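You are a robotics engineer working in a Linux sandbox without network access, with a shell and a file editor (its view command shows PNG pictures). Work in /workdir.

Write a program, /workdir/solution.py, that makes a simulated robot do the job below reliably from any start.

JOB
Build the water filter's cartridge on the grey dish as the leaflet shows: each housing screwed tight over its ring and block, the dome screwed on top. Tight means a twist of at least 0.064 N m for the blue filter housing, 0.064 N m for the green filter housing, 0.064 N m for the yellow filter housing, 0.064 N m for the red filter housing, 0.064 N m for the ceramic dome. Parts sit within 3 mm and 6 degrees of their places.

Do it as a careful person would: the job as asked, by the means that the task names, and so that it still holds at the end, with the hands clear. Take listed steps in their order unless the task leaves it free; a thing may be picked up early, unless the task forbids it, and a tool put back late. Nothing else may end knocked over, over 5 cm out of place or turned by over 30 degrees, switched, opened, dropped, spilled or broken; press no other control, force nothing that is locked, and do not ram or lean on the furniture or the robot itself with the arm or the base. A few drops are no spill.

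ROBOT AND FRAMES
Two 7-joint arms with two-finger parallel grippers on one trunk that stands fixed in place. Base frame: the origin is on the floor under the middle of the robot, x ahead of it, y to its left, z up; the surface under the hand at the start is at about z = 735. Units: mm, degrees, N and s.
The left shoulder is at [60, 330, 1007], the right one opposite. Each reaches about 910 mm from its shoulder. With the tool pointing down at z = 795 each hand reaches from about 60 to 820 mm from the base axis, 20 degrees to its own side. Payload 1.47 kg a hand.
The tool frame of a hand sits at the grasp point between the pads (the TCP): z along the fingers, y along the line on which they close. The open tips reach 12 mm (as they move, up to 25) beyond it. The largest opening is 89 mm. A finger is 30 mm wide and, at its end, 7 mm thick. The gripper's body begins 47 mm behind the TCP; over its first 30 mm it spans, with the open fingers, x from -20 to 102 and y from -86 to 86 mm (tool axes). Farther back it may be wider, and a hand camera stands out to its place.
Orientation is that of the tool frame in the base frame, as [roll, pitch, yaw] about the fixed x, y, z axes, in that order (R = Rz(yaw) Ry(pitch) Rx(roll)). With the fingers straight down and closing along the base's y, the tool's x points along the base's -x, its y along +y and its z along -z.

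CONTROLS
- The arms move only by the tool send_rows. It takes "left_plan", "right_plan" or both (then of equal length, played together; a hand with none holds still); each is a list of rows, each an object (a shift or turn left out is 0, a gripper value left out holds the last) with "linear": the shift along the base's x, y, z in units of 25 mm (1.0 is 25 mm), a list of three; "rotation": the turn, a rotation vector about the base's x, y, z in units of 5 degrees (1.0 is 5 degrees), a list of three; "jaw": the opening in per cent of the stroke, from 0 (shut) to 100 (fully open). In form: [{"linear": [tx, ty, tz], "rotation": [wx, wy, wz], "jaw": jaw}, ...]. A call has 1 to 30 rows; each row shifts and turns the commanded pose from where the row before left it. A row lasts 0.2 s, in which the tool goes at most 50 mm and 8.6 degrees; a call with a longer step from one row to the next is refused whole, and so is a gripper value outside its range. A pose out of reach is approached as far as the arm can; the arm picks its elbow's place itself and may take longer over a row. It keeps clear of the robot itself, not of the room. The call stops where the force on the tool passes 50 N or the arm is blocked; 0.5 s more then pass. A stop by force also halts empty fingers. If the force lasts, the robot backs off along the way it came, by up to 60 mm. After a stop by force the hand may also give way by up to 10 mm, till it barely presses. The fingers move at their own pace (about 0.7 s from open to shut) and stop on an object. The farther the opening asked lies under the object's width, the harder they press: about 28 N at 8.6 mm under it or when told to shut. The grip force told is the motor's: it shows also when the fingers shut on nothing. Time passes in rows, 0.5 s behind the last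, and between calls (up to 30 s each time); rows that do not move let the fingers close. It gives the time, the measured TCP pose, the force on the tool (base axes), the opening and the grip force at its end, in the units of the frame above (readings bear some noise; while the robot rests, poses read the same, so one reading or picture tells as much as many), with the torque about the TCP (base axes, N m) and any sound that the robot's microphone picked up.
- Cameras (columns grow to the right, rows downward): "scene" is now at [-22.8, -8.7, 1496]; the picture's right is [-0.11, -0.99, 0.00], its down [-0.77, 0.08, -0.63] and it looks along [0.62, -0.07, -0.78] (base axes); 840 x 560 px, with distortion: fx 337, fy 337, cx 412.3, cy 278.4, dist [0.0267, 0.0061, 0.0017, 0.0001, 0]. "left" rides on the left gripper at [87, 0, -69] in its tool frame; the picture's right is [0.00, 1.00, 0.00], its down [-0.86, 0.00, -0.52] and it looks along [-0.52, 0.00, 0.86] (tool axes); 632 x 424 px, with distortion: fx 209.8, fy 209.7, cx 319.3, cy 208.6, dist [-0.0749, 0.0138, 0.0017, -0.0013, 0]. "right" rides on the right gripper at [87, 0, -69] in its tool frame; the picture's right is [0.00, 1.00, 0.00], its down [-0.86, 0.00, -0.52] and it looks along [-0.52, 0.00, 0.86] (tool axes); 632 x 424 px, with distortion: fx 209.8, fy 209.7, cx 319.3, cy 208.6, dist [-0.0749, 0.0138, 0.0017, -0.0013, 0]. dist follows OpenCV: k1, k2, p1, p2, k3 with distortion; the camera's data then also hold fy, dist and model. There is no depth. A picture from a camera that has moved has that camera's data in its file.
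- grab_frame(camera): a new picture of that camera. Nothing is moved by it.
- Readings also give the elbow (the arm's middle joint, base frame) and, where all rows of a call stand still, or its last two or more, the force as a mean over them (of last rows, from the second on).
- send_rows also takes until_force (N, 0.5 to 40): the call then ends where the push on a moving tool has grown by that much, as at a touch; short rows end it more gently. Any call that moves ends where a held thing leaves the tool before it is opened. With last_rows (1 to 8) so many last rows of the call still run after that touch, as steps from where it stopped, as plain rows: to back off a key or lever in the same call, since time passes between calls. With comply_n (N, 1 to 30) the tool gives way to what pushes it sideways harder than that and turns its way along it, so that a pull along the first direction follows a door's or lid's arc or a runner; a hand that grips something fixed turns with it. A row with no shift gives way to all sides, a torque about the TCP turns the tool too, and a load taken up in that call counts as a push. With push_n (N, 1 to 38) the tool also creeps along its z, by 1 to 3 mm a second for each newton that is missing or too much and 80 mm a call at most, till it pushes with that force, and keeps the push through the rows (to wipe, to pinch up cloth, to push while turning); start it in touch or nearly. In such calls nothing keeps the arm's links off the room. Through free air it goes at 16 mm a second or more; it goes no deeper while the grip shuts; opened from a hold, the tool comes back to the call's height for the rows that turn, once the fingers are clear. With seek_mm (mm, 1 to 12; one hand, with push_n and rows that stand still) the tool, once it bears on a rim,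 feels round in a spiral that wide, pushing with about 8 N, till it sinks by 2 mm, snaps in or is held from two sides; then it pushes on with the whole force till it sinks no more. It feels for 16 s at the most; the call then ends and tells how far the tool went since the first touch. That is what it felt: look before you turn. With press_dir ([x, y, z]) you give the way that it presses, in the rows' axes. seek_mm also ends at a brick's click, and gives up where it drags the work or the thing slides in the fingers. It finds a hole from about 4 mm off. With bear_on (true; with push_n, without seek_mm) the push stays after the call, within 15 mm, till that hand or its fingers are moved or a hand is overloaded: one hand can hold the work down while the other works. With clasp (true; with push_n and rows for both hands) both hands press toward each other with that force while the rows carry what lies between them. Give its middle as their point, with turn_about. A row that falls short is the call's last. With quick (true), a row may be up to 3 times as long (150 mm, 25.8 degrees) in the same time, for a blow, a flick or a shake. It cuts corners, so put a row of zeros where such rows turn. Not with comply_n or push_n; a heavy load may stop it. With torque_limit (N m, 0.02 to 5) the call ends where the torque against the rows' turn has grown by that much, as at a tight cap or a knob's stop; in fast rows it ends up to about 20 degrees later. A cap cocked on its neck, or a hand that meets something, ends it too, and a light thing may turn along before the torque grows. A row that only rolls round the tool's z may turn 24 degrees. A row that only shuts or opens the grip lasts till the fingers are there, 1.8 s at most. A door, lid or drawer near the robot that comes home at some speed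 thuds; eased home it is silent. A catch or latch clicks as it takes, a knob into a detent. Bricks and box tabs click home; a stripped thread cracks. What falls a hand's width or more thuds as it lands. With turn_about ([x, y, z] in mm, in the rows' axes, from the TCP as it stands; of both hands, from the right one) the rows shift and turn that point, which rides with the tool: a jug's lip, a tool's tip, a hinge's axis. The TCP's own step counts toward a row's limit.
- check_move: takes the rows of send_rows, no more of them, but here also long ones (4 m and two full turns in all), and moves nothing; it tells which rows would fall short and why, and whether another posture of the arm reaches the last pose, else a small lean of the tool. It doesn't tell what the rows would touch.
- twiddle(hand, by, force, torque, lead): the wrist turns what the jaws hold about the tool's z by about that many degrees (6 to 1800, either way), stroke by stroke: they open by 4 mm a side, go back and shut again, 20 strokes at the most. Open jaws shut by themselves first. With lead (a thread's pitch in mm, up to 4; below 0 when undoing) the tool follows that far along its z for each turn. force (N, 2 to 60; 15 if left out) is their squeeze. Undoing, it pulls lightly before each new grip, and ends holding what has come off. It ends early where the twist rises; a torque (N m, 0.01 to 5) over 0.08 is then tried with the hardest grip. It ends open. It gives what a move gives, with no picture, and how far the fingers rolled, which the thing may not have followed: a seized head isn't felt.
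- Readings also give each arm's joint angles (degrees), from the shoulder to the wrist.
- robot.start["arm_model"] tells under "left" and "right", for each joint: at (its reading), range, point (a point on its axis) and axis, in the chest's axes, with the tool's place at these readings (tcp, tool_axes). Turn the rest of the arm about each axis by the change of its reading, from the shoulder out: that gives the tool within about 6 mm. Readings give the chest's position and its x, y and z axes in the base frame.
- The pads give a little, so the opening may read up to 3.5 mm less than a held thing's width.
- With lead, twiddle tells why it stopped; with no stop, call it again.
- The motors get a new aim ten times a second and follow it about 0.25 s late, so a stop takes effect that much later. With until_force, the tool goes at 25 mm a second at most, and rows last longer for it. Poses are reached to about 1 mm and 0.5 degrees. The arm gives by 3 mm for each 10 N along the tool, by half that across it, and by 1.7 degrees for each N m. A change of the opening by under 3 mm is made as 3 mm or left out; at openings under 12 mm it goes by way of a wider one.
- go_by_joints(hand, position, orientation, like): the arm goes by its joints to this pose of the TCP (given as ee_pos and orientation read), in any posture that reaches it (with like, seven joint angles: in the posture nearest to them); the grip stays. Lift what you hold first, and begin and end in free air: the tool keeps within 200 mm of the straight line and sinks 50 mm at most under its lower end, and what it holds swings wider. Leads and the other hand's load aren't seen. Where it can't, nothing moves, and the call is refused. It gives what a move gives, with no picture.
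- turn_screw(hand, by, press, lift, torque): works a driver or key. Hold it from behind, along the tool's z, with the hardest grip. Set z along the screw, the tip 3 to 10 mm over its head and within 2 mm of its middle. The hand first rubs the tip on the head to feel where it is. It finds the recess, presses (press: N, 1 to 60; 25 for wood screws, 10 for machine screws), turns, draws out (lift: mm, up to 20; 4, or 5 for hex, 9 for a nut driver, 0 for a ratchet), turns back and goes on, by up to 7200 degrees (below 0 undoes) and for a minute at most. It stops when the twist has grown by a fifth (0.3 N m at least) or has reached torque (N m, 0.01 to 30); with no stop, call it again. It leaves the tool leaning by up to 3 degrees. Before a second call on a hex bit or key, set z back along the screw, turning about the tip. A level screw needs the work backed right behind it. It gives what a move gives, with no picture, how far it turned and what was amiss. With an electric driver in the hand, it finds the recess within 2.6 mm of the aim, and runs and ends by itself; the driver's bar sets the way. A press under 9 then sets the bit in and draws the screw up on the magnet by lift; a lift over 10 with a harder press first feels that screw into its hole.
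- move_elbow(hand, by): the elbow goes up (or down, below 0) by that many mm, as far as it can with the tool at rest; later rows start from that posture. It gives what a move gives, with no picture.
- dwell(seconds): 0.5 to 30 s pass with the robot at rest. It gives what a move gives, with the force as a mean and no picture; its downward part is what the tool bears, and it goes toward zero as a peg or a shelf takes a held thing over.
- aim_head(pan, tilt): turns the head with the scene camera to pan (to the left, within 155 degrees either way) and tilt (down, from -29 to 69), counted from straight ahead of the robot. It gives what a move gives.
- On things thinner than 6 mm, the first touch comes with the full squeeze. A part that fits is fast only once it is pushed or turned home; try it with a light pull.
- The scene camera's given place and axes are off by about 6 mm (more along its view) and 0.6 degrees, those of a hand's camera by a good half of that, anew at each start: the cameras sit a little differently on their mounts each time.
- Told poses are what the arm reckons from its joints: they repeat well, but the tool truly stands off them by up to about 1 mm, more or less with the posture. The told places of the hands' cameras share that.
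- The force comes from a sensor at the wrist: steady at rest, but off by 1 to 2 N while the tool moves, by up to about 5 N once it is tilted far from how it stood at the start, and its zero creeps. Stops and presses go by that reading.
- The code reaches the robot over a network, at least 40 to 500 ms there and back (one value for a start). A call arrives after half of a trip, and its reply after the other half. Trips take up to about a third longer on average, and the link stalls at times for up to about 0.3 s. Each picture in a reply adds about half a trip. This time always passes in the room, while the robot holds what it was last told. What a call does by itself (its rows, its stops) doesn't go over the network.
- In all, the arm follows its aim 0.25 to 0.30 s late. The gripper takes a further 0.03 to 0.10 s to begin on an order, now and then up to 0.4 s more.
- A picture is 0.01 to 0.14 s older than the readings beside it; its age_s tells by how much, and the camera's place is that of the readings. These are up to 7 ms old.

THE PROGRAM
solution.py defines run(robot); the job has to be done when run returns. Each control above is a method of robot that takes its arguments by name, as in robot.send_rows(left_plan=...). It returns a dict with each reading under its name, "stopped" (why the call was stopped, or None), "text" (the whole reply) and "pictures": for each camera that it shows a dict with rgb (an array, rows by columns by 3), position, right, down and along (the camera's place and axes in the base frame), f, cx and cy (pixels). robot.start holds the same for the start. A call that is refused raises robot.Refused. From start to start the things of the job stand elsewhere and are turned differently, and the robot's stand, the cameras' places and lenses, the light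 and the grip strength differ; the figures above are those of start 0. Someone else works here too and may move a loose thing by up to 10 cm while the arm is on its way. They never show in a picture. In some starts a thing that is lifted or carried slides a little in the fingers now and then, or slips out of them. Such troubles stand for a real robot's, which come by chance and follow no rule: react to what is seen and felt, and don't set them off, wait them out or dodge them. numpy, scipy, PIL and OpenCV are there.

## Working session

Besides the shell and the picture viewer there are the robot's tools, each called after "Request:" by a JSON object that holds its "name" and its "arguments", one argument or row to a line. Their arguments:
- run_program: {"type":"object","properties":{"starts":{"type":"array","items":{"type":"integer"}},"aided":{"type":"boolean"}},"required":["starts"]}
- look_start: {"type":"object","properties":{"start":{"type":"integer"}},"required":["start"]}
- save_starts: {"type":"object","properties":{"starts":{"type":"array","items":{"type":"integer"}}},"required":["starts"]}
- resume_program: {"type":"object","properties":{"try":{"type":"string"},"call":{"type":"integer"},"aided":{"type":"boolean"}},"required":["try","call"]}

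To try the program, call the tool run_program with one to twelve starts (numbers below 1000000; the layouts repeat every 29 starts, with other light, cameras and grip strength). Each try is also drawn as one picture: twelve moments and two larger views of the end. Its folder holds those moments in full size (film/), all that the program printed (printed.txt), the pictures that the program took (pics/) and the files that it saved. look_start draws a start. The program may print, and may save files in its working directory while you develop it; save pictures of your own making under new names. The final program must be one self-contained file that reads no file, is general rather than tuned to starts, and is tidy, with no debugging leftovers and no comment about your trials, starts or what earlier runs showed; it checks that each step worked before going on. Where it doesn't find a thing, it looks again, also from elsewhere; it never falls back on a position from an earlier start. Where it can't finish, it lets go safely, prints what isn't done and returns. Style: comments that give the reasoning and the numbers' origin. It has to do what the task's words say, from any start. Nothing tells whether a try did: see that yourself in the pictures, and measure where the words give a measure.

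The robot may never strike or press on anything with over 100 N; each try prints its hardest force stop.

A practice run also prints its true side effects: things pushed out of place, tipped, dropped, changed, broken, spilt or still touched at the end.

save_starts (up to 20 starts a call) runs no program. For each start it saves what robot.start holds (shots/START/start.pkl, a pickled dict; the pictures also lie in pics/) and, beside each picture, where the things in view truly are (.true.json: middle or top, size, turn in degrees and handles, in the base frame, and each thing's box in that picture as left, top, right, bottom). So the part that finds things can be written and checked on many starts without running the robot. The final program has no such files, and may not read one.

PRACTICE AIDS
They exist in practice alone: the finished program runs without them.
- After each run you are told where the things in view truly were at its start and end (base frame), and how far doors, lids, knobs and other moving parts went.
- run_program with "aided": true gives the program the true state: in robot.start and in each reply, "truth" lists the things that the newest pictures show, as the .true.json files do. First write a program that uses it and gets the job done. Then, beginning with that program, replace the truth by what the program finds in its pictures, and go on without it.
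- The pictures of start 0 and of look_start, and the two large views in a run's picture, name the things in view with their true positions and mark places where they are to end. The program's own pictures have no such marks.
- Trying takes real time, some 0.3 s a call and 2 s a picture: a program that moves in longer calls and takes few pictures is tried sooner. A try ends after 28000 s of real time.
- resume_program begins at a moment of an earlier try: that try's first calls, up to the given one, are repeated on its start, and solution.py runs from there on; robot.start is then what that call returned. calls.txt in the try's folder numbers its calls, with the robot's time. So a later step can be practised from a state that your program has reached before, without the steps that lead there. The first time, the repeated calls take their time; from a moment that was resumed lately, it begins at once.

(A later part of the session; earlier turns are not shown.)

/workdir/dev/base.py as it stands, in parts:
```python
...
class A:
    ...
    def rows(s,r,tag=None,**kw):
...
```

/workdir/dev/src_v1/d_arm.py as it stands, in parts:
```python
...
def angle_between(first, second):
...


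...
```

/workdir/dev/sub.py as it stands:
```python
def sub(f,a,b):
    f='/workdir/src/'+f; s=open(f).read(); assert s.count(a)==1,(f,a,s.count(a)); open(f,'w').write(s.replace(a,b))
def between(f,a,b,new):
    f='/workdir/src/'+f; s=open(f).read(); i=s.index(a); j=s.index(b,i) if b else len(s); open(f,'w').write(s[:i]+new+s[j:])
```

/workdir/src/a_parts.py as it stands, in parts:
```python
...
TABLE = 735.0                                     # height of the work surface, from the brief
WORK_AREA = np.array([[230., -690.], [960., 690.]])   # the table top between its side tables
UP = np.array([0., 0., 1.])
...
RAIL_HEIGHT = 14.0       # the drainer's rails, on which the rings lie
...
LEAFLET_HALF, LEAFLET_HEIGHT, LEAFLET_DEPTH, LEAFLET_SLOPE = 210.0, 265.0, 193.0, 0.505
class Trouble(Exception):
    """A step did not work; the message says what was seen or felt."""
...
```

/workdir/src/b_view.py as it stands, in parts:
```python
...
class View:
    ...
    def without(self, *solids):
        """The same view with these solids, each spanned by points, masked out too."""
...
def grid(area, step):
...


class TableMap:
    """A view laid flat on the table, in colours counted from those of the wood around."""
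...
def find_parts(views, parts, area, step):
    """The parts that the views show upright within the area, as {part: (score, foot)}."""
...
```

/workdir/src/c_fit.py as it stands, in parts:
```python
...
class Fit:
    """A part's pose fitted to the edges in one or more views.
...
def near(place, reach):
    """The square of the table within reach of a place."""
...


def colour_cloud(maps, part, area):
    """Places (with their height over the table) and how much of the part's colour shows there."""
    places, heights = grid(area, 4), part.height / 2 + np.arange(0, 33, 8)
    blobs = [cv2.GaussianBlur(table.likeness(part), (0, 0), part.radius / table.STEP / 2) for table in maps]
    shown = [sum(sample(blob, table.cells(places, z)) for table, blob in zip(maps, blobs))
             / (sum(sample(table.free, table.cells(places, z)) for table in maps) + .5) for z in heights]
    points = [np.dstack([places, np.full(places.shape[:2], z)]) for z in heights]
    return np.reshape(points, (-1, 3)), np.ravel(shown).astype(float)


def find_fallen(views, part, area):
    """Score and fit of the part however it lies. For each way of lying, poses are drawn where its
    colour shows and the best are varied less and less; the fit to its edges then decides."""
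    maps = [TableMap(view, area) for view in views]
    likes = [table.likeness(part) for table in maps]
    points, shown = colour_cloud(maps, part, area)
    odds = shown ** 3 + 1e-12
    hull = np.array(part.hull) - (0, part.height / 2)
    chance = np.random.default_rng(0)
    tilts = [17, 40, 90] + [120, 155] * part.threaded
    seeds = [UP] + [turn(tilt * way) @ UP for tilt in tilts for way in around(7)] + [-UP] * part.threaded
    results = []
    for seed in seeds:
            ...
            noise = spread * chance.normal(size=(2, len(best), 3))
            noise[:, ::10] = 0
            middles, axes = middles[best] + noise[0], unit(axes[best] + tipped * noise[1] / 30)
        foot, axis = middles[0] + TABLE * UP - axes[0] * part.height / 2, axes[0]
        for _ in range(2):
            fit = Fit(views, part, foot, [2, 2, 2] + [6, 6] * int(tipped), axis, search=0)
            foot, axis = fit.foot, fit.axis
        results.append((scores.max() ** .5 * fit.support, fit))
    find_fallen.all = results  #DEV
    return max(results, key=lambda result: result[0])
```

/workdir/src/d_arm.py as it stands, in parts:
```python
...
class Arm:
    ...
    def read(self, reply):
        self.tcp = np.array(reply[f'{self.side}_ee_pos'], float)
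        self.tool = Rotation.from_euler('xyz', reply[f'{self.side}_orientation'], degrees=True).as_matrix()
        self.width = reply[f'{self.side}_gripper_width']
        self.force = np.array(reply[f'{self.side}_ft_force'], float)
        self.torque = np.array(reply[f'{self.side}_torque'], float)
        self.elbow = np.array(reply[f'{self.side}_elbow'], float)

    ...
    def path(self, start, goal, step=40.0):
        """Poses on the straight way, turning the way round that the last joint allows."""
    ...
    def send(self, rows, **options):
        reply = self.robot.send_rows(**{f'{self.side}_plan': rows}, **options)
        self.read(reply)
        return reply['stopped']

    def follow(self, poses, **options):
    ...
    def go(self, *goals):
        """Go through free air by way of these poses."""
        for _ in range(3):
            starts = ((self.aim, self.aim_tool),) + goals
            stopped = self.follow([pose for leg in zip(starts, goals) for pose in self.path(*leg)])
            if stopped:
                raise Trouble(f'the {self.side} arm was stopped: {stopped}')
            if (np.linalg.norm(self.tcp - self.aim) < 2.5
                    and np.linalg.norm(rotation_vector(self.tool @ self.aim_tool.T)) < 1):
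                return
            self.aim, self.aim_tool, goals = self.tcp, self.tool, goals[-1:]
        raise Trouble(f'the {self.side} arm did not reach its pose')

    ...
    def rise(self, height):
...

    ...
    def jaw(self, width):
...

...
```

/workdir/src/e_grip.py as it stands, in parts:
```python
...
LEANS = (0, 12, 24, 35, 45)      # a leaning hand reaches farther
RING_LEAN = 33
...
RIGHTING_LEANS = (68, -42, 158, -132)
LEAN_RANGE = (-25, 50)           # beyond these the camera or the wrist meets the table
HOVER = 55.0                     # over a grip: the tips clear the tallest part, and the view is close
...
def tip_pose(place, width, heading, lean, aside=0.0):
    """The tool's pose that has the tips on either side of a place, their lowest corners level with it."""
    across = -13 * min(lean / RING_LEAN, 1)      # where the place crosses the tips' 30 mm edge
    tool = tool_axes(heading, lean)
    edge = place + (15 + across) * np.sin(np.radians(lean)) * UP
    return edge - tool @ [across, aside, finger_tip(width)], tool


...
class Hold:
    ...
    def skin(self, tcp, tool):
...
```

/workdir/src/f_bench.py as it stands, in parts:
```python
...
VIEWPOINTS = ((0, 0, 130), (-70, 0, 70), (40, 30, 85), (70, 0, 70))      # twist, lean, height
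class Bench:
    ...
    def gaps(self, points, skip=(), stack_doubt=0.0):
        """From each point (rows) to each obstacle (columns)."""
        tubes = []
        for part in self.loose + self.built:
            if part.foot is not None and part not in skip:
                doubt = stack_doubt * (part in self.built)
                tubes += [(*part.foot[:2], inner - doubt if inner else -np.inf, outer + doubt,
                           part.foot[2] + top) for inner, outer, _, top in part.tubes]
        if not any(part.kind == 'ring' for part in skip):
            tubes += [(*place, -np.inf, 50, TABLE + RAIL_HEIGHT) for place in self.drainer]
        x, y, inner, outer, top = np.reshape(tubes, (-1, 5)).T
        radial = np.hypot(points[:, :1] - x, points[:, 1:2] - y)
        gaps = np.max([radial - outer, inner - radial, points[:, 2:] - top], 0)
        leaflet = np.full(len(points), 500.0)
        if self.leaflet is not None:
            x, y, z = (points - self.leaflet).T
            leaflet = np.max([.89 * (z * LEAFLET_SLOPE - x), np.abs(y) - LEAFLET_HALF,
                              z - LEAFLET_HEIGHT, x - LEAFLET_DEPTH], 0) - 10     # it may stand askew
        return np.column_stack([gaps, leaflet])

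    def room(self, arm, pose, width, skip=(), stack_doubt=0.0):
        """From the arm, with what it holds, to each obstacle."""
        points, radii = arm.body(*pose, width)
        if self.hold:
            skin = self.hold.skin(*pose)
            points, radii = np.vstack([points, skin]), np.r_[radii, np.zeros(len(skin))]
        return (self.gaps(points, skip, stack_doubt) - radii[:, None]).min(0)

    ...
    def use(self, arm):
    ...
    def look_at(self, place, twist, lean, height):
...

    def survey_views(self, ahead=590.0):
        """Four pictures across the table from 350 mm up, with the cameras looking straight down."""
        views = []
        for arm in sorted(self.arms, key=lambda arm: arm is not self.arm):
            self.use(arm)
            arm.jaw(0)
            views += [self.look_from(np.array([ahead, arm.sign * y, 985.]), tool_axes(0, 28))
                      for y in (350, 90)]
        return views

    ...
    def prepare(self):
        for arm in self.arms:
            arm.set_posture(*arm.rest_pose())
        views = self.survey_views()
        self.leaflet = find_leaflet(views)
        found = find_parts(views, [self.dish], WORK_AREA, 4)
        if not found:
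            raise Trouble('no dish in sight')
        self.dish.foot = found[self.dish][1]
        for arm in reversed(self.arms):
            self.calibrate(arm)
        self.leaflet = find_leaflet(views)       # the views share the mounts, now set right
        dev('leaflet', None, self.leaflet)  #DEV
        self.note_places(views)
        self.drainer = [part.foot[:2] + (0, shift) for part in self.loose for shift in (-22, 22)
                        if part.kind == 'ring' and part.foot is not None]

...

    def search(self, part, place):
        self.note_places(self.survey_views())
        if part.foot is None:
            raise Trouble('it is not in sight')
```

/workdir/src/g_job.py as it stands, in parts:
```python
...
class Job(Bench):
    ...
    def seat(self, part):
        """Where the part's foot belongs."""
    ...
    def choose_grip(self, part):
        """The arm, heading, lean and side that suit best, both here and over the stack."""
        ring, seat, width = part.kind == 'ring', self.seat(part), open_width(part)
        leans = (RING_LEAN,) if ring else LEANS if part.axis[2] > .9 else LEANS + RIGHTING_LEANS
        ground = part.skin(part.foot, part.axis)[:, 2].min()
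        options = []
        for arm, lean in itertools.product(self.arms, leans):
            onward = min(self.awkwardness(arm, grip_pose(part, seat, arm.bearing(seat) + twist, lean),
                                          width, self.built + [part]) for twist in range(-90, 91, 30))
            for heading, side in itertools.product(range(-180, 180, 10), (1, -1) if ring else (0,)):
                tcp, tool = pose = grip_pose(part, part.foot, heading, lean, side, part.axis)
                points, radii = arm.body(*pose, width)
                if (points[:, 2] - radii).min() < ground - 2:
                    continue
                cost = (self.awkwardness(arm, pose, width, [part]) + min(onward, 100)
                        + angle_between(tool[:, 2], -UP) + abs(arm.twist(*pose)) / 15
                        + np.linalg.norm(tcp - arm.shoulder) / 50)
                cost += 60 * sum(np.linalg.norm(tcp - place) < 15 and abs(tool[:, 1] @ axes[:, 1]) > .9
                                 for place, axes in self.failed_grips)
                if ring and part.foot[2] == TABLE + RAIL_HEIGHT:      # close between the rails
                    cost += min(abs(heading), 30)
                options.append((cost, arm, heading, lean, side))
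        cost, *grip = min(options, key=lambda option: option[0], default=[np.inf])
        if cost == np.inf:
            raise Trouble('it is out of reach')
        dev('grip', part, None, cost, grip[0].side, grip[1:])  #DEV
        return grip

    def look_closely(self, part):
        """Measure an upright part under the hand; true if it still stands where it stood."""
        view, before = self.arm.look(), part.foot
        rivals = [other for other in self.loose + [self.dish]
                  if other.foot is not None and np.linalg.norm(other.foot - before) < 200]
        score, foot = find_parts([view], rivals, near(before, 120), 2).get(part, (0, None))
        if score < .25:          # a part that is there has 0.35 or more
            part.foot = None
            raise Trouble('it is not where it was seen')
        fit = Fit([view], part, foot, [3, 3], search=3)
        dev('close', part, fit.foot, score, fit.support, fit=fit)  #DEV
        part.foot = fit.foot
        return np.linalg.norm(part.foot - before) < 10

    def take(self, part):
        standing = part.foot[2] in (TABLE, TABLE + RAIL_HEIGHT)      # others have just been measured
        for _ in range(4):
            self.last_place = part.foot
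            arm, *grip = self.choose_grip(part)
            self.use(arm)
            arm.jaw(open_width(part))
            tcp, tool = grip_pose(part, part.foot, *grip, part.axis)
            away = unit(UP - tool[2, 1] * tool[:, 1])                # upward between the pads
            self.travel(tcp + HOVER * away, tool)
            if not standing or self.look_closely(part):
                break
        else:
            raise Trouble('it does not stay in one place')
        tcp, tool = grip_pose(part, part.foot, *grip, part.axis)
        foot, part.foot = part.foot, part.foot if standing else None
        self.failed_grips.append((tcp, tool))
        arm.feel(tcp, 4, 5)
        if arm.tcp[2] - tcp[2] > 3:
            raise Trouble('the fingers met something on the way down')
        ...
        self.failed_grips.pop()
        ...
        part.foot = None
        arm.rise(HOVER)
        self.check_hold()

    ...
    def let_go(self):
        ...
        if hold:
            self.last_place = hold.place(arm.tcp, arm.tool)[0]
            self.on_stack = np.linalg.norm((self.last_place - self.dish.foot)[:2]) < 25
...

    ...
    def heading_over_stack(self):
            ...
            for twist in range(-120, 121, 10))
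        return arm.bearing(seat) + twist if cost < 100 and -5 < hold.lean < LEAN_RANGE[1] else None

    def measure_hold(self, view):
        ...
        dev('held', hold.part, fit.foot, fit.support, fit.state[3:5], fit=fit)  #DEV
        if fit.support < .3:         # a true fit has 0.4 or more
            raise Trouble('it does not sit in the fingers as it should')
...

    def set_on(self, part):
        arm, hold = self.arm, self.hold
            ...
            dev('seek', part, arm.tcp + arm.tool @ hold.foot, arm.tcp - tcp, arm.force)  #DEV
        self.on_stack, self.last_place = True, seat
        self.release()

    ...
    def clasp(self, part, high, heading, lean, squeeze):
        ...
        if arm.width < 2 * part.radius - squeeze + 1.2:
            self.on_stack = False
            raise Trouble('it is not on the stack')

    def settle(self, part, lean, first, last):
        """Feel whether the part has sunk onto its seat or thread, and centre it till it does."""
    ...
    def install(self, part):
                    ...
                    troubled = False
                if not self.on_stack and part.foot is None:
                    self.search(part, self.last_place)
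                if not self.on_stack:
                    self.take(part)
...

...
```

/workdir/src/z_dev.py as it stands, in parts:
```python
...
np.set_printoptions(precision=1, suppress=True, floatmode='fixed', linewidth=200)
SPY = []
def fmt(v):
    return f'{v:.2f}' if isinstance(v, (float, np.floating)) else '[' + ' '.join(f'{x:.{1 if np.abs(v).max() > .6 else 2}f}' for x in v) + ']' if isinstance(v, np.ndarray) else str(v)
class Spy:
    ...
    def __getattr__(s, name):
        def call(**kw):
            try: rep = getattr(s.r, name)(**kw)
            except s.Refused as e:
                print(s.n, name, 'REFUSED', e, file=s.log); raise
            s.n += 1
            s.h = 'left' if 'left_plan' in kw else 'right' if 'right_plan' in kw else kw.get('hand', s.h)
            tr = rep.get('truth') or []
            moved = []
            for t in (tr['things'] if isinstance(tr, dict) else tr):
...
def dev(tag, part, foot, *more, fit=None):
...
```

```bash
cd /workdir; python3 - <<'EOF'
exec(open('dev/sub.py').read())
sub('c_fit.py','''def colour_cloud(maps, part, area):
    """Places (with their height over the table) and how much of the part's colour shows there."""
    places, heights = grid(area, 4), part.height / 2 + np.arange(0, 33, 8)''','''def colour_cloud(maps, part, area, level):
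    """Places for the part's middle (with their height over the table) when it rests on the level
    or up to 32 mm higher, and how much of its colour shows there."""
    places, heights = grid(area, 4), level - TABLE + part.height / 2 + np.arange(0, 33, 8)''')
sub('c_fit.py','def find_fallen(views, part, area):','def find_fallen(views, part, place):')
sub('c_fit.py','''    maps = [TableMap(view, area) for view in views]
    likes''','''    area = near(place, 130)
    maps = [TableMap(view, area) for view in views]
    likes''')
sub('c_fit.py','colour_cloud(maps, part, area)\n','colour_cloud(maps, part, area, place[2])\n')
sub('c_fit.py','    find_fallen.all = results  #DEV\n','')
between('f_bench.py','    def search(',None,'''    def likely_places(self, part, last_place, others):
        """Where to look for a lost part: where it was last, where the table shows it upright,
        and then wherever its colour shows."""
        if last_place is not None:
            yield last_place
        views = self.survey_views(590) + self.survey_views(400)
        found = find_parts(views, [self.dish] + self.loose, WORK_AREA, 3)
        if part in found:
            yield np.r_[found[part][1][:2], TABLE]
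        area = WORK_AREA + [[-40, -100], [40, 100]]
        stack = [other.skin(other.foot, UP) for other in self.built[1:]]
        points, shown = colour_cloud([TableMap(view.without(*others, *stack), area) for view in views],
                                     part, area, TABLE)
        shown[self.leaflet_gaps(points + TABLE * UP) < -30] = 0       # it pictures all the parts
        for _ in range(3):
            peak = points[shown.argmax()]
            yield np.r_[peak[:2], TABLE]
            shown[np.linalg.norm(points - peak, axis=1) < 100] = 0

    def search(self, part, last_place):
        """Find a lost part, and measure from four sides how it lies."""
        others = [other.skin(other.foot, other.axis) for other in self.loose
                  if other.foot is not None and other.kind != 'ring']
        for place in self.likely_places(part, last_place, others):
            self.use(min(self.arms, key=lambda arm: np.linalg.norm(place - arm.shoulder)))
            self.arm.jaw(89)
            views = [self.look_at(place + 35 * UP, *viewpoint).without(*others) for viewpoint in VIEWPOINTS]
            score, fit = find_fallen(views, part, place)
            dev('fallen', part, None, score, place, fit.foot + fit.axis * part.height / 2 - SPY[0].T.get(part.name, {'centre': 0})['centre'], angle_between(fit.axis, UP), fit=fit)  #DEV
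            if score > .33:      # a part that is there has 0.37 or more
                part.foot, part.axis = fit.foot, fit.axis
                return
        raise Trouble('it is not in sight')
''')
between('f_bench.py','        leaflet = np.full(len(points), 500.0)','    def room(','''        return np.column_stack([gaps, self.leaflet_gaps(points)])

    def leaflet_gaps(self, points):
        if self.leaflet is None:
            return np.full(len(points), 500.0)
        x, y, z = (points - self.leaflet).T
        return np.max([.89 * (z * LEAFLET_SLOPE - x), np.abs(y) - LEAFLET_HALF,
                       z - LEAFLET_HEIGHT, x - LEAFLET_DEPTH], 0) - 10       # it may stand askew

''')
sub('f_bench.py','def survey_views(self, ahead=590.0):','def survey_views(self, ahead):')
sub('f_bench.py','views = self.survey_views()\n        self.leaflet','views = self.survey_views(590)\n        self.leaflet')
sub('d_arm.py',"        return reply['stopped']\n","        return reply['stopped'] and reply['stopped'].split(': ', 1)[-1].split(';')[0]\n")
sub('d_arm.py',"        self.force = np","        self.gripping = reply[f'{self.side}_grip_force'] > 5\n        self.force = np")
sub('d_arm.py','''"""Go through free air by way of these poses."""
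''','''"""Go through free air by way of these poses; gently with a load, lest it be flung far."""
        step = 25 if self.gripping else 40
''')
sub('d_arm.py',"self.path(*leg)]","self.path(*leg, step)]")
sub('e_grip.py','''-13 * min(lean / RING_LEAN, 1) ''','''-13 * np.clip(lean / RING_LEAN, -1, 1) ''')
sub('e_grip.py','''(15 + across) * np.sin(np.radians(lean))''','''(15 - abs(across)) * np.sin(np.radians(abs(lean)))''')
f='g_job.py'
sub(f,"LEANS if part.axis[2] > .9 else LEANS + RIGHTING_LEANS","LEANS + (-20,) + RIGHTING_LEANS * int(part.axis[2] < .9)")
sub(f,"if ring and part.foot[2] == TABLE + RAIL_HEIGHT: ","if ring and abs(ground - TABLE - RAIL_HEIGHT) < 2: ")
sub(f,'''    def take(self, part):
        standing = part.foot[2] in (TABLE, TABLE + RAIL_HEIGHT)      # others have just been measured
        for _ in range(4):
            self.last_place = part.foot
''','''    def take(self, part):
        lost = part.foot is None
        if lost:
            self.search(part, self.last_place)
        for _ in range(4):
            self.last_place = np.r_[part.foot[:2], max(TABLE, part.foot[2] - 30)]
''')
sub(f,"if not standing or self.look_closely(part):","if lost or self.look_closely(part):")
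sub(f,"part.foot, part.foot if standing else None","part.foot, None")
sub(f,"        part.foot = None\n        arm.rise(HOVER)","        arm.rise(HOVER)")
between(f,"        if score < .25: ","        part.foot = fit.foot","""        fit = Fit([view], part, foot, [3, 3], search=3)
        dev('close', part, fit.foot, score, fit.support, fit=fit)  #DEV
        if score < .25 or fit.support < .4:       # a part that stands there has 0.35 and 0.5 or more
            part.foot = None
            raise Trouble('it is not where it was seen')
""")
sub(f,".get(part, (0, None))",".get(part, (0, before))")
sub(f,"self.last_place = hold.place(arm.tcp, arm.tool)[0]","self.last_place = np.r_[hold.place(arm.tcp, arm.tool)[0][:2], TABLE]")
sub(f,"-5 < hold.lean < LEAN_RANGE[1]","LEAN_RANGE[0] < hold.lean < LEAN_RANGE[1]")
between(f,"        if fit.support < .3: ","    def set_on(","""        if fit.support > .33:        # a true fit has 0.4 or more; else the grip's own reckoning stands
            hold.foot, hold.axis = (fit.foot - arm.tcp) @ arm.tool, fit.axis @ arm.tool

""")
sub(f,"self.on_stack, self.last_place = True, seat","self.on_stack, self.last_place = True, self.dish.foot")
sub(f,'''        self.on_stack = False
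        if part.kind != 'ring':
            part.foot, part.axis = self.seat(part) + high * UP, UP
''','''        self.on_stack, self.last_place = False, self.seat(part)
''')
sub(f,'''                if not self.on_stack and part.foot is None:
                    self.search(part, self.last_place)
''','')
sub('z_dev.py','''        def call(**kw):
''','''        def call(**kw):
            key = 'left_plan' if 'left_plan' in kw else 'right_plan'; hold = JOB[0].hold if JOB else None
            if name == 'send_rows' and hold and len(kw) == 1 and 'linear' in kw[key][0] and len(kw[key]) > 1 and hold.part.name not in DROPPED:
                for k in range(len(kw[key])):
                    if RNG.random() < DROP:
                        DROPPED.add(hold.part.name); rows = [dict(r) for r in kw[key][:k + 2]]; rows[k]['jaw'] = (hold.width + 10) / .89
                        call(**{key: rows}); rep = dict(call(**{key: [{'jaw': max(hold.width - 7, 0) / .89}]})); rep['stopped'] = 'DROP'; return rep
''')
sub('z_dev.py','SPY = []\n','''SPY = []; JOB = []; DROPPED = set(); RNG = np.random.default_rng(); DROP = 0
_init = Job.__init__
def _init2(self, robot): _init(self, robot); JOB.append(self)
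Job.__init__ = _init2
_print = print
def print(*a, **k):
    if 'file' in k or not DROP or 'EXC' in a: _print(*a, **k)
''')
EOF
echo "DROP = .12" > dev/x5.py; python3 dev/mkexp.py dev/x5.py
```

```text
(no output)
```

Request:
{"name": "run_program", "arguments": {
  "starts": [8,12],
  "aided": true
}}

```text
start 8: the program ran to its end; ended at 1894 s after 1087 calls; force stops 0; side effects: none; picture: runs/032_start8/film.png
truly, at the start (base frame, mm): filter dish middle [435.0, -233.0, 749.0], turned 70.0 degrees; blue sealing ring middle [729.0, -305.0, 751.0], turned -90.0 degrees; mineral stone block middle [645.0, -331.0, 747.0], turned 43.0 degrees; green sealing ring middle [729.0, -130.0, 751.0], turned -90.0 degrees; coral sand block middle [572.0, -436.0, 747.0], turned -26.0 degrees; yellow sealing ring middle [729.0, -390.0, 751.0], turned -90.0 degrees; carbon block middle [625.0, -211.0, 747.0], turned -142.0 degrees; red sealing ring middle [729.0, -215.0, 751.0], turned -90.0 degrees; resin block middle [664.0, 66.0, 747.0], turned -122.0 degrees; blue filter housing middle [628.0, 321.0, 754.0], turned -11.0 degrees; green filter housing middle [495.0, -51.0, 754.0], turned -142.0 degrees; yellow filter housing middle [644.0, 137.0, 754.0], turned -152.0 degrees; red filter housing middle [485.0, 129.0, 754.0], turned 145.0 degrees; ceramic dome middle [626.0, -53.0, 756.0], turned 75.0 degrees; wooden drainer middle [729.0, -260.0, 742.0], turned -90.0 degrees
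truly, at the end (base frame, mm): filter dish middle [435.0, -232.0, 749.0], turned 71.0 degrees; blue sealing ring middle [435.0, -233.0, 753.0], turned -143.0 degrees; mineral stone block middle [435.0, -232.0, 763.0], turned 57.0 degrees; green sealing ring middle [435.0, -232.0, 785.0], turned -111.0 degrees; coral sand block middle [434.0, -233.0, 795.0], turned 3.0 degrees; yellow sealing ring middle [435.0, -233.0, 816.0], turned -137.0 degrees; carbon block middle [435.0, -233.0, 826.0], turned -98.0 degrees; red sealing ring middle [435.0, -233.0, 847.0], turned -39.0 degrees; resin block middle [436.0, -232.0, 857.0], turned -160.0 degrees; blue filter housing middle [435.0, -232.0, 775.0], turned -158.0 degrees; green filter housing middle [435.0, -232.0, 806.0], turned -156.0 degrees; yellow filter housing middle [435.0, -232.0, 838.0], turned 178.0 degrees; red filter housing middle [435.0, -232.0, 869.0], turned 101.0 degrees; ceramic dome middle [435.0, -232.0, 897.0], turned 65.0 degrees

start 12: the program ran to its end; ended at 1362 s after 652 calls; force stops 0; side effects: none; picture: runs/032_start12/film.png
truly, at the start (base frame, mm): filter dish middle [584.0, 80.0, 749.0], turned -90.0 degrees; blue sealing ring middle [725.0, -180.0, 751.0], turned -90.0 degrees; mineral stone block middle [447.0, 199.0, 747.0], turned -155.0 degrees; green sealing ring middle [725.0, -5.0, 751.0], turned -90.0 degrees; coral sand block middle [582.0, -342.0, 747.0], turned 155.0 degrees; yellow sealing ring middle [726.0, -265.0, 751.0], turned -90.0 degrees; carbon block middle [556.0, -184.0, 747.0], turned 85.0 degrees; red sealing ring middle [725.0, -90.0, 751.0], turned -90.0 degrees; resin block middle [584.0, -74.0, 747.0], turned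 162.0 degrees; blue filter housing middle [516.0, 334.0, 754.0], turned 154.0 degrees; green filter housing middle [539.0, 218.0, 754.0], turned -160.0 degrees; yellow filter housing middle [673.0, 379.0, 754.0], turned -77.0 degrees; red filter housing middle [665.0, 245.0, 754.0], turned 74.0 degrees; ceramic dome middle [435.0, 80.0, 756.0], turned -54.0 degrees; wooden drainer middle [725.0, -135.0, 742.0], turned -90.0 degrees; leaflet middle [877.0, 25.0, 868.0], turned -90.0 degrees
truly, at the end (base frame, mm): filter dish middle [584.0, 81.0, 749.0], turned -90.0 degrees; blue sealing ring middle [584.0, 81.0, 753.0], turned -57.0 degrees; mineral stone block middle [585.0, 81.0, 763.0], turned -173.0 degrees; green sealing ring middle [584.0, 81.0, 785.0], turned -152.0 degrees; coral sand block middle [584.0, 80.0, 795.0], turned -168.0 degrees; yellow sealing ring middle [726.0, -264.0, 751.0], turned -90.0 degrees; carbon block middle [556.0, -184.0, 747.0], turned 85.0 degrees; red sealing ring middle [725.0, -89.0, 751.0], turned -90.0 degrees; resin block middle [584.0, -74.0, 747.0], turned 162.0 degrees; blue filter housing middle [584.0, 81.0, 775.0], turned 124.0 degrees; green filter housing middle [469.0, 151.0, 754.0], turned -75.0 degrees; red filter housing middle [665.0, 245.0, 754.0], turned 74.0 degrees; ceramic dome middle [472.0, 8.0, 756.0], turned -52.0 degrees; leaflet middle [877.0, 25.0, 868.0], turned -90.0 degrees; wooden drainer middle [725.0, -134.0, 742.0], turned -90.0 degrees
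EXC
```

```bash
cd /workdir; cat > dev/rec.sh <<'EOF'
#!/bin/bash
for r in /workdir/runs/$1*; do echo == $(basename $r); grep -E "TROUBLE|fallen| put |REFUSED|^[A-Z]" $r/log.txt | grep -v DROP | sed -E 's/true \[([0-9]+), (-?[0-9]+), ([0-9]+)\]/@\1,\2,\3/; s/ [0-9]+s//; s/ tilt / t/; s/\[[-0-9. ]+\] \[/[/; s/TROUBLE/!!/; s/fallen //' | cut -c1-140; done
EOF
chmod +x dev/rec.sh; dev/rec.sh 032
```

```text
== 032_start12
88 blue ring @723,-174,749 t0 0.70 [-0.1 1.0 1.2] 0.54
157 mineral block @477,163,735 t0 0.36 [-0.28 0.53 -0.40] 2.92
210 blue housing @516,305,735 t0 0.53 [-0.26 -0.46 -0.39] 0.37
295 !! green ring @647,54,727 t137 it is not on the stack
311 green ring @647,54,727 t137 0.61 [0.48 -0.27 -0.47] 42.35
381 coral block @582,-341,735 t0 0.54 [-0.44 0.56 0.20] 0.00
428 green housing @530,153,724 t140 0.47 [0.30 0.13 -0.37] 139.78
439 !! green housing @491,173,819 t122 the right arm did not reach its pose
446 put green housing @434,232,735 t180 err [-0.8 0.6 -0.3]
463 green housing @434,232,735 t180 0.52 [0.4 -0.5 -0.9] 180.00
474 put green housing @466,151,735 t180 err [-0.3 -0.9 -0.3]
490 green housing @466,151,735 t180 0.50 [0.0 0.4 -0.6] 180.00
501 put green housing @466,153,735 t180 err [-0.3 -0.9 -0.3]
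514 green housing @466,153,735 t180 0.52 [0.3 -0.4 -0.8] 180.00
525 put green housing @465,150,735 t180 err [-0.3 -0.9 -0.3]
538 green housing @465,150,735 t180 0.53 [-0.0 -0.1 -0.9] 180.00
551 put green housing @458,151,735 t180 err [-0.3 -0.9 -0.3]
564 green housing @458,151,735 t180 0.52 [0.7 0.5 -1.0] 180.00
575 put green housing @468,145,735 t180 err [-0.3 -0.9 -0.3]
588 green housing @468,145,735 t180 0.53 [0.5 0.3 -1.1] 180.00
601 put green housing @450,142,735 t180 err [-0.3 -0.9 -0.3]
614 green housing @450,142,735 t180 0.53 [0.5 -0.1 -0.9] 179.34
625 put green housing @453,146,735 t180 err [-0.3 -0.9 -0.3]
641 green housing @453,146,735 t180 0.54 [0.5 0.6 -0.8] 180.00
652 put green housing @469,151,735 t180 err [-0.3 -0.9 -0.3]
Traceback (most recent call last):
== 032_start8
83 blue ring @729,-304,749 t0 0.68 [-0.5 -0.2 1.7] 0.45
148 mineral block @644,-331,735 t0 0.36 [-0.04 0.48 -0.36] 1.55
199 blue housing @432,-2,735 t0 0.49 [-0.7 -0.2 -0.4] 0.00
291 green ring @686,-148,735 t10 0.65 [0.12 -0.07 0.37] 13.42
358 coral block @580,-432,735 t0 0.57 [-0.33 0.05 0.39] 0.00
405 green housing @486,-51,735 t0 0.44 [0.11 0.17 0.27] 1.12
472 !! yellow ring @728,-376,749 t0 the right arm was stopped: the held thing left the tool
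491 yellow ring @728,-376,749 t0 0.70 [-0.5 0.7 1.8] 0.00
513 yellow ring @725,-370,749 t0 0.71 [-0.8 0.4 1.8] 0.25
576 !! carbon block @665,-270,735 t180 it is not on the stack
595 carbon block @665,-270,735 t180 0.07 [-192.0 66.2 11.3] 40.42
650 carbon block @665,-270,735 t180 0.71 [-0.08 0.08 -0.08] 1.23
708 yellow housing @560,58,735 t0 0.49 [0.47 0.42 -0.38] 0.97
794 !! red ring @506,-253,730 t136 it is not on the stack
815 red ring @506,-253,730 t136 0.74 [-0.8 0.1 -0.5] 42.77
881 resin block @662,62,735 t0 0.59 [-0.3 0.4 -0.6] 1.03
941 red housing @621,223,735 t0 0.41 [0.3 -0.2 -1.0] 0.59
1029 ceramic dome @627,-52,735 t0 0.50 [-0.8 -0.1 0.6] 0.00
```

```bash
cd /workdir && wc -l src/*.py && cat src/a_parts.py src/b_view.py
```

```text
  159 src/a_parts.py
  222 src/b_view.py
  157 src/c_fit.py
  201 src/d_arm.py
   70 src/e_grip.py
  214 src/f_bench.py
  343 src/g_job.py
   63 src/z_dev.py
 1429 total
"""Build the water filter's cartridge on the grey dish.

Every part is a body of revolution of known size, so one model (its circles and its walls) serves
to find it on the table, to measure it in the fingers and to keep the hand clear of it. A part is
looked at from close by before it is gripped; over the stack, part and neck are measured in one and
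the same picture, so that what is left of the camera's error cancels. Heights are then felt, and
tightness is read from the wrist's torque. Units: mm, degrees, N, N m.
"""
import copy
import itertools
from dataclasses import dataclass, field, replace

import cv2
import numpy as np
from scipy.spatial.transform import Rotation

TABLE = 735.0                                     # height of the work surface, from the brief
WORK_AREA = np.array([[230., -690.], [960., 690.]])   # the table top between its side tables
UP = np.array([0., 0., 1.])

# Heights measured on the parts in calibrated close-up pictures.
RING_HEIGHT, RING_WALL = 5.0, 3.5
BLOCK_HEIGHT = 25.0
NECK_HEIGHT = 12.0       # every neck stands this far over the floor that bears ring and block
DISH_FLOOR = 16.0
HOUSING_FLOOR = 26.0
RAIL_HEIGHT = 14.0       # the drainer's rails, on which the rings lie
RING_SEAT = 5.35         # a tight housing's foot stands this far over the floor
THREAD_PITCH = 3.0       # a housing rests one turn, that is one pitch, over its seat

# The leaflet is an A3 sheet on a prop, leaning back by 27 degrees.
LEAFLET_HALF, LEAFLET_HEIGHT, LEAFLET_DEPTH, LEAFLET_SLOPE = 210.0, 265.0, 193.0, 0.505


class Trouble(Exception):
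    """A step did not work; the message says what was seen or felt."""


def unit(vector):
    return vector / np.maximum(np.linalg.norm(vector, axis=-1, keepdims=True), 1e-9)


def turn(vector):
    """Matrix of a rotation vector given in degrees."""
    return cv2.Rodrigues(np.radians(np.asarray(vector, float)))[0]


def angle_between(first, second):
    return np.degrees(np.arccos(np.clip(first @ second, -1, 1)))


def tipping(first, second):
    """The shortest turn that takes one direction into another."""
    return turn(angle_between(first, second) * unit(np.cross(first, second) + [1e-7, 0, 0]))


def spokes(angles):
    """Level unit vectors at these angles (radians)."""
    return np.stack([np.cos(angles), np.sin(angles), 0 * angles], -1)


def around(count):
    return spokes(np.arange(count) * 2 * np.pi / count)


# ------------------------------------------------------------------------------------ the parts

@dataclass(eq=False)
class Part:
    """A body of revolution. Profiles are (radius, height over the foot)."""
    name: str
    kind: str
    colour: tuple      # log red/green, log blue/green and log green, less those of the table's wood
    hull: list         # circles whose envelope is its outline
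    paint: list        # circles that show its colour from above
    circles: list      # creases and colour borders
    walls: list        # smooth stretches of the profile, seen as edges where they turn away
    tubes: list        # its matter, as (inner radius, outer radius, bottom, top)
    speckle: float = 0.0
    foot: np.ndarray = None
    axis: np.ndarray = field(default_factory=UP.copy)

    @property
    def radius(self):
        return max(r for r, _ in self.hull)

    @property
    def height(self):
        return max(z for _, z in self.hull)

    @property
    def threaded(self):
        return self.kind in ('housing', 'dome')

    def skin(self, foot, axis):
        """Points that span the part when it is there."""
        rims = np.vstack([r * around(12) + z * UP for r, z in self.hull])
        return foot + rims @ tipping(UP, axis).T


def make_dish():
    top = DISH_FLOOR + NECK_HEIGHT
    return Part('filter dish', 'dish', (-.15, .23, -.03),
                hull=[(71.5, 0), (71.5, 19), (26.5, top)], paint=[(42, 16), (55, 16)],
                circles=[(25.8, 27.9), (23.1, 27.6), (26.4, 16.1), (71.7, 18.9), (65.6, 20.6),
                         (71.7, 4.1)],
                walls=[],
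                tubes=[(0, 71.7, 0, DISH_FLOOR), (65.6, 70, 0, 20.8), (23.1, 25.8, 0, 27.8)])


def make_ring(name, radius, colour):
    inner = radius - RING_WALL
    return Part(name, 'ring', colour,
                hull=[(radius, 0), (radius, RING_HEIGHT)], paint=[(radius - RING_WALL / 2, 3)],
                circles=[(r, z) for r in (radius, inner) for z in (0.6, RING_HEIGHT - 0.6)],
                walls=[], tubes=[(inner, radius, 0.6, RING_HEIGHT - 0.5)])


def make_block(name, radius, colour, speckle=0.0):
    top = BLOCK_HEIGHT
    return Part(name, 'block', colour,
                hull=[(radius, 0), (radius, top)], paint=[(.25 * radius, top), (.55 * radius, top)],
                circles=[(radius - .4, .5), (radius - .6, top - .5)],
                walls=[[(radius, 2), (radius, top - 2)]],
                tubes=[(0, radius - .6, 0, top - .5)], speckle=speckle)


def make_housing(name, radius, colour):
    top, neck, bore = HOUSING_FLOOR + NECK_HEIGHT, radius - 6, radius - 9
    return Part(name, 'housing', colour,
                hull=[(radius, 0), (radius, HOUSING_FLOOR), (neck, top)],
                paint=[(radius - 3, HOUSING_FLOOR), (neck - 1.5, top), (bore - 5, top)],
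                circles=[(neck - .7, 37.9), (bore - .3, 37.7), (radius - .4, 25.8),
                         (radius - .1, 21.5), (radius - .1, 6.3), (radius - .1, 0)],
                walls=[[(radius - .1, 1), (radius - .1, 25)]],
                tubes=[(0, radius - .3, 0, 25.8), (bore - .3, neck - .7, 0, 37.8)])


def make_dome():
    cap = [(20 * np.cos(a), 24 + 18 * np.sin(a)) for a in np.radians(np.arange(0, 91, 10))]
    return Part('ceramic dome', 'dome', (-.07, .10, .26),
                hull=[(21, 0), (21, 12.5)] + cap[1::2], paint=[(4, 32), (10, 30)],
                circles=[(21, 0), (21, 12.5)],
                walls=[[(21, 1), (21, 12)], [(20, 14)] + cap],
                tubes=[(0, 21, 0, 12.5), (0, 19.5, 0, 27)], speckle=.003)


def leaflet_steps():
    """The parts in the leaflet's order: ring, block and housing for each stage, then the dome."""
    stages = [('blue', 30.0, (-.40, .63, -.70), 'mineral stone', (-.03, .05, -.01), .024),
              ('green', 27.5, (-.56, -.22, -.48), 'coral sand', (-.09, .15, .30), .008),
              ('yellow', 25.0, (.07, -.72, -.25), 'carbon', (-.115, .22, -1.0), 0.0),
              ('red', 22.5, (.74, .11, -1.1), 'resin', (.30, -.49, -.13), 0.0)]
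    steps = []
    for hue, radius, colour, medium, tint, speckle in stages:
        steps += [make_ring(f'{hue} sealing ring', radius + .5, colour),
                  make_block(f'{medium} block', radius - 7.5, tint, speckle),
                  make_housing(f'{hue} filter housing', radius, colour)]
    return steps + [make_dome()]


# ------------------------------------------------------------------------------------- pictures

def finger_tip(width):
    """How far the tips reach beyond the TCP: they ride on 55 mm links, 12 mm out when open."""
    return np.sqrt(55 ** 2 - (width / 2 - 9) ** 2) - 30.0


def corners(xs, ys, zs):
    return np.array([(x, y, z) for x in xs for y in ys for z in zs], float)


def sample(image, pixels):
    """Bilinear samples at pixels (n, m, 2); zero outside the image."""
    return cv2.remap(image, pixels.astype(np.float32), None, cv2.INTER_LINEAR)


class View:
    """A picture of a hand's camera, with the hand itself masked out."""

    def __init__(self, shot, mount, tcp, tool, width):
        self.shot, self.mount = shot, mount
        self.rgb = cv2.GaussianBlur(shot['rgb'].astype(np.float32), (0, 0), 0.7)
        self.free = np.pad(np.ones_like(self.rgb[3:-3, 3:-3, 0]), 3)
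        gap, tip = width / 2, finger_tip(width)
        for side in ([1, 1, 1], [1, -1, 1]):
            pad = corners((-15, 15), (gap + 1, gap + 11), (tip - 38, tip))
            links = np.vstack([corners((-18, 18), (gap, gap + 18), (tip - 40,)),
                               corners((-20, 20), (0, 70), (-55,))])
            for solid in (pad, links):
                self.hide(tcp + (solid * side) @ tool.T)
        self.hide(tcp + corners((-20, 40), (-45, 45), (-50, -80)) @ tool.T)

    def unmasked(self):
        """The same view with the fingers left in: they do not hide what they hold between them."""
        view = copy.copy(self)
        view.free = np.ones_like(self.free)
        return view

    def without(self, *solids):
        """The same view with these solids, each spanned by points, masked out too."""
        view = copy.copy(self)
        view.free = self.free.copy()
        for points in solids:
            if points is not None:
                view.hide(points)
        return view

    def hide(self, points):
        outline = cv2.convexHull(np.clip(self.project(points), -3000, 3000).astype(np.int32))
        cv2.fillConvexPoly(self.free, outline, 0)
        cv2.polylines(self.free, [outline], True, 0, 6)

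    def frame(self, mount=None):
        """Axes and place of the camera, set right by the mount's shift (mm) and turn (degrees)."""
        mount = self.mount if mount is None else mount
        axes = np.array([self.shot[key] for key in ('right', 'down', 'along')])
        return turn(mount[3:]) @ axes, self.shot['position'] + mount[:3] @ axes

    def project(self, points, mount=None):
        axes, origin = self.frame(mount)
        local = (points - origin) @ axes.T
        depth = np.maximum(local[..., 2], 1.0)
        x, y = local[..., 0] / depth, local[..., 1] / depth
        k1, k2, p1, p2, k3 = self.shot.get('dist', np.zeros(5))
        r2 = np.minimum(x * x + y * y, 5.0)       # the lens model holds only inside the picture
        gain = 1 + r2 * (k1 + r2 * (k2 + r2 * k3)) + 2 * np.clip(p1 * y + p2 * x, -.1, .1)
        focal = np.array([self.shot['f'], self.shot.get('fy', self.shot['f'])])
        return (focal * np.stack([x * gain + p2 * r2, y * gain + p1 * r2], -1)
                + [self.shot['cx'], self.shot['cy']])


def edge_field(image, floor, surround):
    """Cosine and sine of twice the edge's normal angle, scaled by the slopes within surround (px)
    and fading where these are under floor."""
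    across, down = (cv2.Sobel(image, -1, *order, scale=1 / 8) for order in ((1, 0), (0, 1)))
    xx, yy, xy = (cv2.GaussianBlur((a * b).sum(2), (0, 0), 0.6)
                  for a, b in ((across, across), (down, down), (across, down)))
    energy = cv2.GaussianBlur(xx + yy, (0, 0), surround) + floor ** 2
    return np.dstack([xx - yy, 2 * xy]) / energy[..., None]


def doubled(normals):
    return np.stack([normals[..., 0] ** 2 - normals[..., 1] ** 2,
                     2 * normals[..., 0] * normals[..., 1]], -1)


def grid(area, step):
    return np.stack(np.meshgrid(*(np.arange(*span, step) for span in area.T)), -1).astype(np.float32)


class TableMap:
    """A view laid flat on the table, in colours counted from those of the wood around."""
    STEP = 1.5         # about the size of a pixel in the survey pictures

    def __init__(self, view, area):
        self.corner = area[0] - 100
        self.camera = (view.frame()[1] - TABLE * UP).astype(np.float32)
        places = grid(area + [[-100], [100]], self.STEP)
        pixels = view.project(np.dstack([places, np.full(places.shape[:2], TABLE)]))
        self.free = (sample(view.free, pixels) > .99).astype(np.float32)
        log = np.log(sample(view.rgb, pixels) + 6)
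        colour = np.dstack([log[..., 0] - log[..., 1], log[..., 2] - log[..., 1], log[..., 1]])
        on_table = (self.free > 0) & ((places > WORK_AREA[0]) & (places < WORK_AREA[1])).all(2)
        if on_table.any():
            colour -= np.median(colour[on_table], 0)
        # Shadows and sheen vary slowly: take them out with a wide mean over wood-like cells.
        wood = (on_table & (np.abs(colour) < (.07, .10, .6)).all(2)).astype(np.float32)
        wide = cv2.blur(cv2.blur(np.dstack([colour * wood[..., None], wood]), (61, 61)), (61, 61))
        self.colour = colour - wide[..., :3] / (wide[..., 3:] + .01)
        self.edges = edge_field(self.colour * np.float32([2, 2, 1]), .03, .4) * self.free[..., None]
        light = self.colour[..., 2]
        ripple = cv2.GaussianBlur(light, (0, 0), 0.8) - cv2.GaussianBlur(light, (0, 0), 1.8)
        self.ripple = cv2.GaussianBlur(np.abs(ripple - cv2.GaussianBlur(ripple, (0, 0), 2)), (0, 0), 1.5)

    def cells(self, places, height):
        """Where points that stand this high over the table show in the map."""
        spread = self.camera[2] / np.maximum(self.camera[2] - height, 1)
        return (self.camera[:2] + (places - self.camera[:2]) * spread - self.corner) / self.STEP

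    def likeness(self, part):
        """From 0 to 1 for each cell: how well it matches the part's colour and speckle."""
        wanted = np.float32(part.colour)
        strength = np.hypot(*wanted[:2])
        hue = wanted[:2] / strength
        off = (cv2.blur(self.colour, (5, 5)) if part.speckle else self.colour) - wanted
        # Blur and glare wash a colour out far more than they change its hue.
        misfit = ((off[..., :2] @ hue / (.02 + .3 * strength)) ** 2
                  + (off[..., :2] @ [hue[1], -hue[0]] / (.025 + .15 * strength)) ** 2
                  + (off[..., 2] / (.12 + .5 * strength)) ** 2)
        if part.speckle:
            misfit += (np.log(self.ripple / part.speckle + 1e-3) / .7) ** 2
        return np.exp(-misfit / 2).astype(np.float32) * self.free

    def evidence(self, part, places, lift):
        """Score (outline times colour) of the part standing at each place, and the weight it has."""
        ways = around(28)[:, :2].astype(np.float32)
        outline = seen = paint = painted = 0
        middles = [self.cells(places, z + lift) for _, z in part.hull]
        sizes = [r / self.STEP * self.camera[2] / (self.camera[2] - z - lift) for r, z in part.hull]
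        likeness = self.likeness(part)
        for way in ways:
            outermost = np.argmax([m @ way + r for m, r in zip(middles, sizes)], 0)
            rim = np.choose(outermost[..., None], [m + r * way for m, r in zip(middles, sizes)])
            outline = outline + sample(self.edges, rim) @ doubled(way)
            seen = seen + sample(self.free, rim)
            for r, z in part.paint:
                spot = self.cells(places + r * way, z + lift)
                paint, painted = paint + sample(likeness, spot), painted + sample(self.free, spot)
        score = np.maximum(outline, 0) / (seen + 1) * np.sqrt(paint / (painted + 1))
        if part.kind == 'ring':      # a housing has the same colour, but is not hollow
            score *= 1 - sample(cv2.blur(likeness, (15, 15)), middles[0])
        steepness = 1 / (1 + ((places - self.camera[:2]) ** 2).sum(2) / self.camera[2] ** 2)
        return score, np.clip(2 * seen / len(ways) - 1, 0, 1) * steepness ** 3

    def evidence_tipped(self, part, likeness, middles, axes):
        """The same for poses of any tilt, given by middles (over the table) and axes (n, 1, 3)."""
        ways = around(28)[:, :2]
        rays = middles - self.camera
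        outward = np.dstack([ways + 0 * rays[..., :1], (rays[..., :2] * ways).sum(2) / -rays[..., 2]])
        along = (outward * axes).sum(2, keepdims=True)
        radial = unit(outward - along * axes)
        hull = np.array(part.hull) - (0, part.height / 2)
        r, z = np.split(hull[(np.dstack([(outward * radial).sum(2), along]) @ hull.T).argmax(2)], 2, 2)

        def cells(share):
            points = middles + share * (r * radial + z * axes)
            return self.cells(points[..., :2], points[..., 2:])

        rim = cells(1)
        inside = cells(1 - 2.3 / part.radius) if part.kind == 'ring' else np.hstack([cells(.3), cells(.7)])
        seen = sample(self.free, rim).sum(1)
        outline = (sample(self.edges, rim) * doubled(ways)).sum((1, 2)) / (seen + 1)
        paint, spill = (sample(likeness, spots).sum(1) / (sample(self.free, spots).sum(1) + 1)
                        for spots in (inside, cells(1.2)))
        return np.maximum(outline, 0) * np.sqrt(paint) * (1 - spill), np.clip(2 * seen / len(ways) - .7, 0, 1)


def find_parts(views, parts, area, step):
    """The parts that the views show upright within the area, as {part: (score, foot)}."""
    maps = [TableMap(view, area) for view in views]
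    places = grid(area, step)
    peaks = []
    for part in parts:
        for lift in (0, RAIL_HEIGHT) if part.kind == 'ring' else (0,):
            total, weights = 0, .03
            for table in maps:
                score, weight = table.evidence(part, places, lift)
                # Views may disagree by a few mm, so each also counts in the cells next to it.
                total = total + weight * (.2 * score + .8 * cv2.dilate(score, np.ones((3, 3))))
                weights = weights + weight
            total = total / weights
            for _ in range(3):
                best = np.unravel_index(total.argmax(), total.shape)
                peaks.append((float(total[best]), part, np.r_[places[best], TABLE + lift]))
                total[np.linalg.norm(places - places[best], axis=2) < 2 * part.radius] = 0
    found = {}
    for score, part, foot in sorted(peaks, key=lambda peak: -peak[0]):
        taken = any(np.linalg.norm((foot - other_foot)[:2]) < .7 * (part.radius + other.radius)
                    for other, (_, other_foot) in found.items())
        if score > .12 and part not in found and not taken:
            found[part] = (score, foot)
    return found


def find_leaflet(views):
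    """Middle of the leaflet's foot line: where its outline has paper inside and wood outside."""
    places = grid(np.array([[560., -480.], [920., 480.]]), 4)
    spots = []
    for inset in (-18, -10, -4, 4, 10, 18):
        rise = max(inset, 0)
        spots += [(inset + rise * (LEAFLET_SLOPE - 1), y, rise, inset) for y in range(-190, 191, 20)]
        spots += [(z * LEAFLET_SLOPE, side * (LEAFLET_HALF - inset), z, inset)
                  for z in range(5, 70, 10) for side in (1, -1)]
    total = 0
    for table in (TableMap(view, WORK_AREA) for view in views):
        # Neutral paper lies about 0.15 from the wood, towards less red and more blue.
        paper = (np.clip(table.colour[..., :2] @ np.float32([-.5, .86]) / .12, 0, 1) - .5) * table.free
        for x, y, z, inset in spots:
            total = total + np.sign(inset) * sample(paper, table.cells(places + [x, y], z))
    return np.r_[places[np.unravel_index(total.argmax(), total.shape)], TABLE]
```

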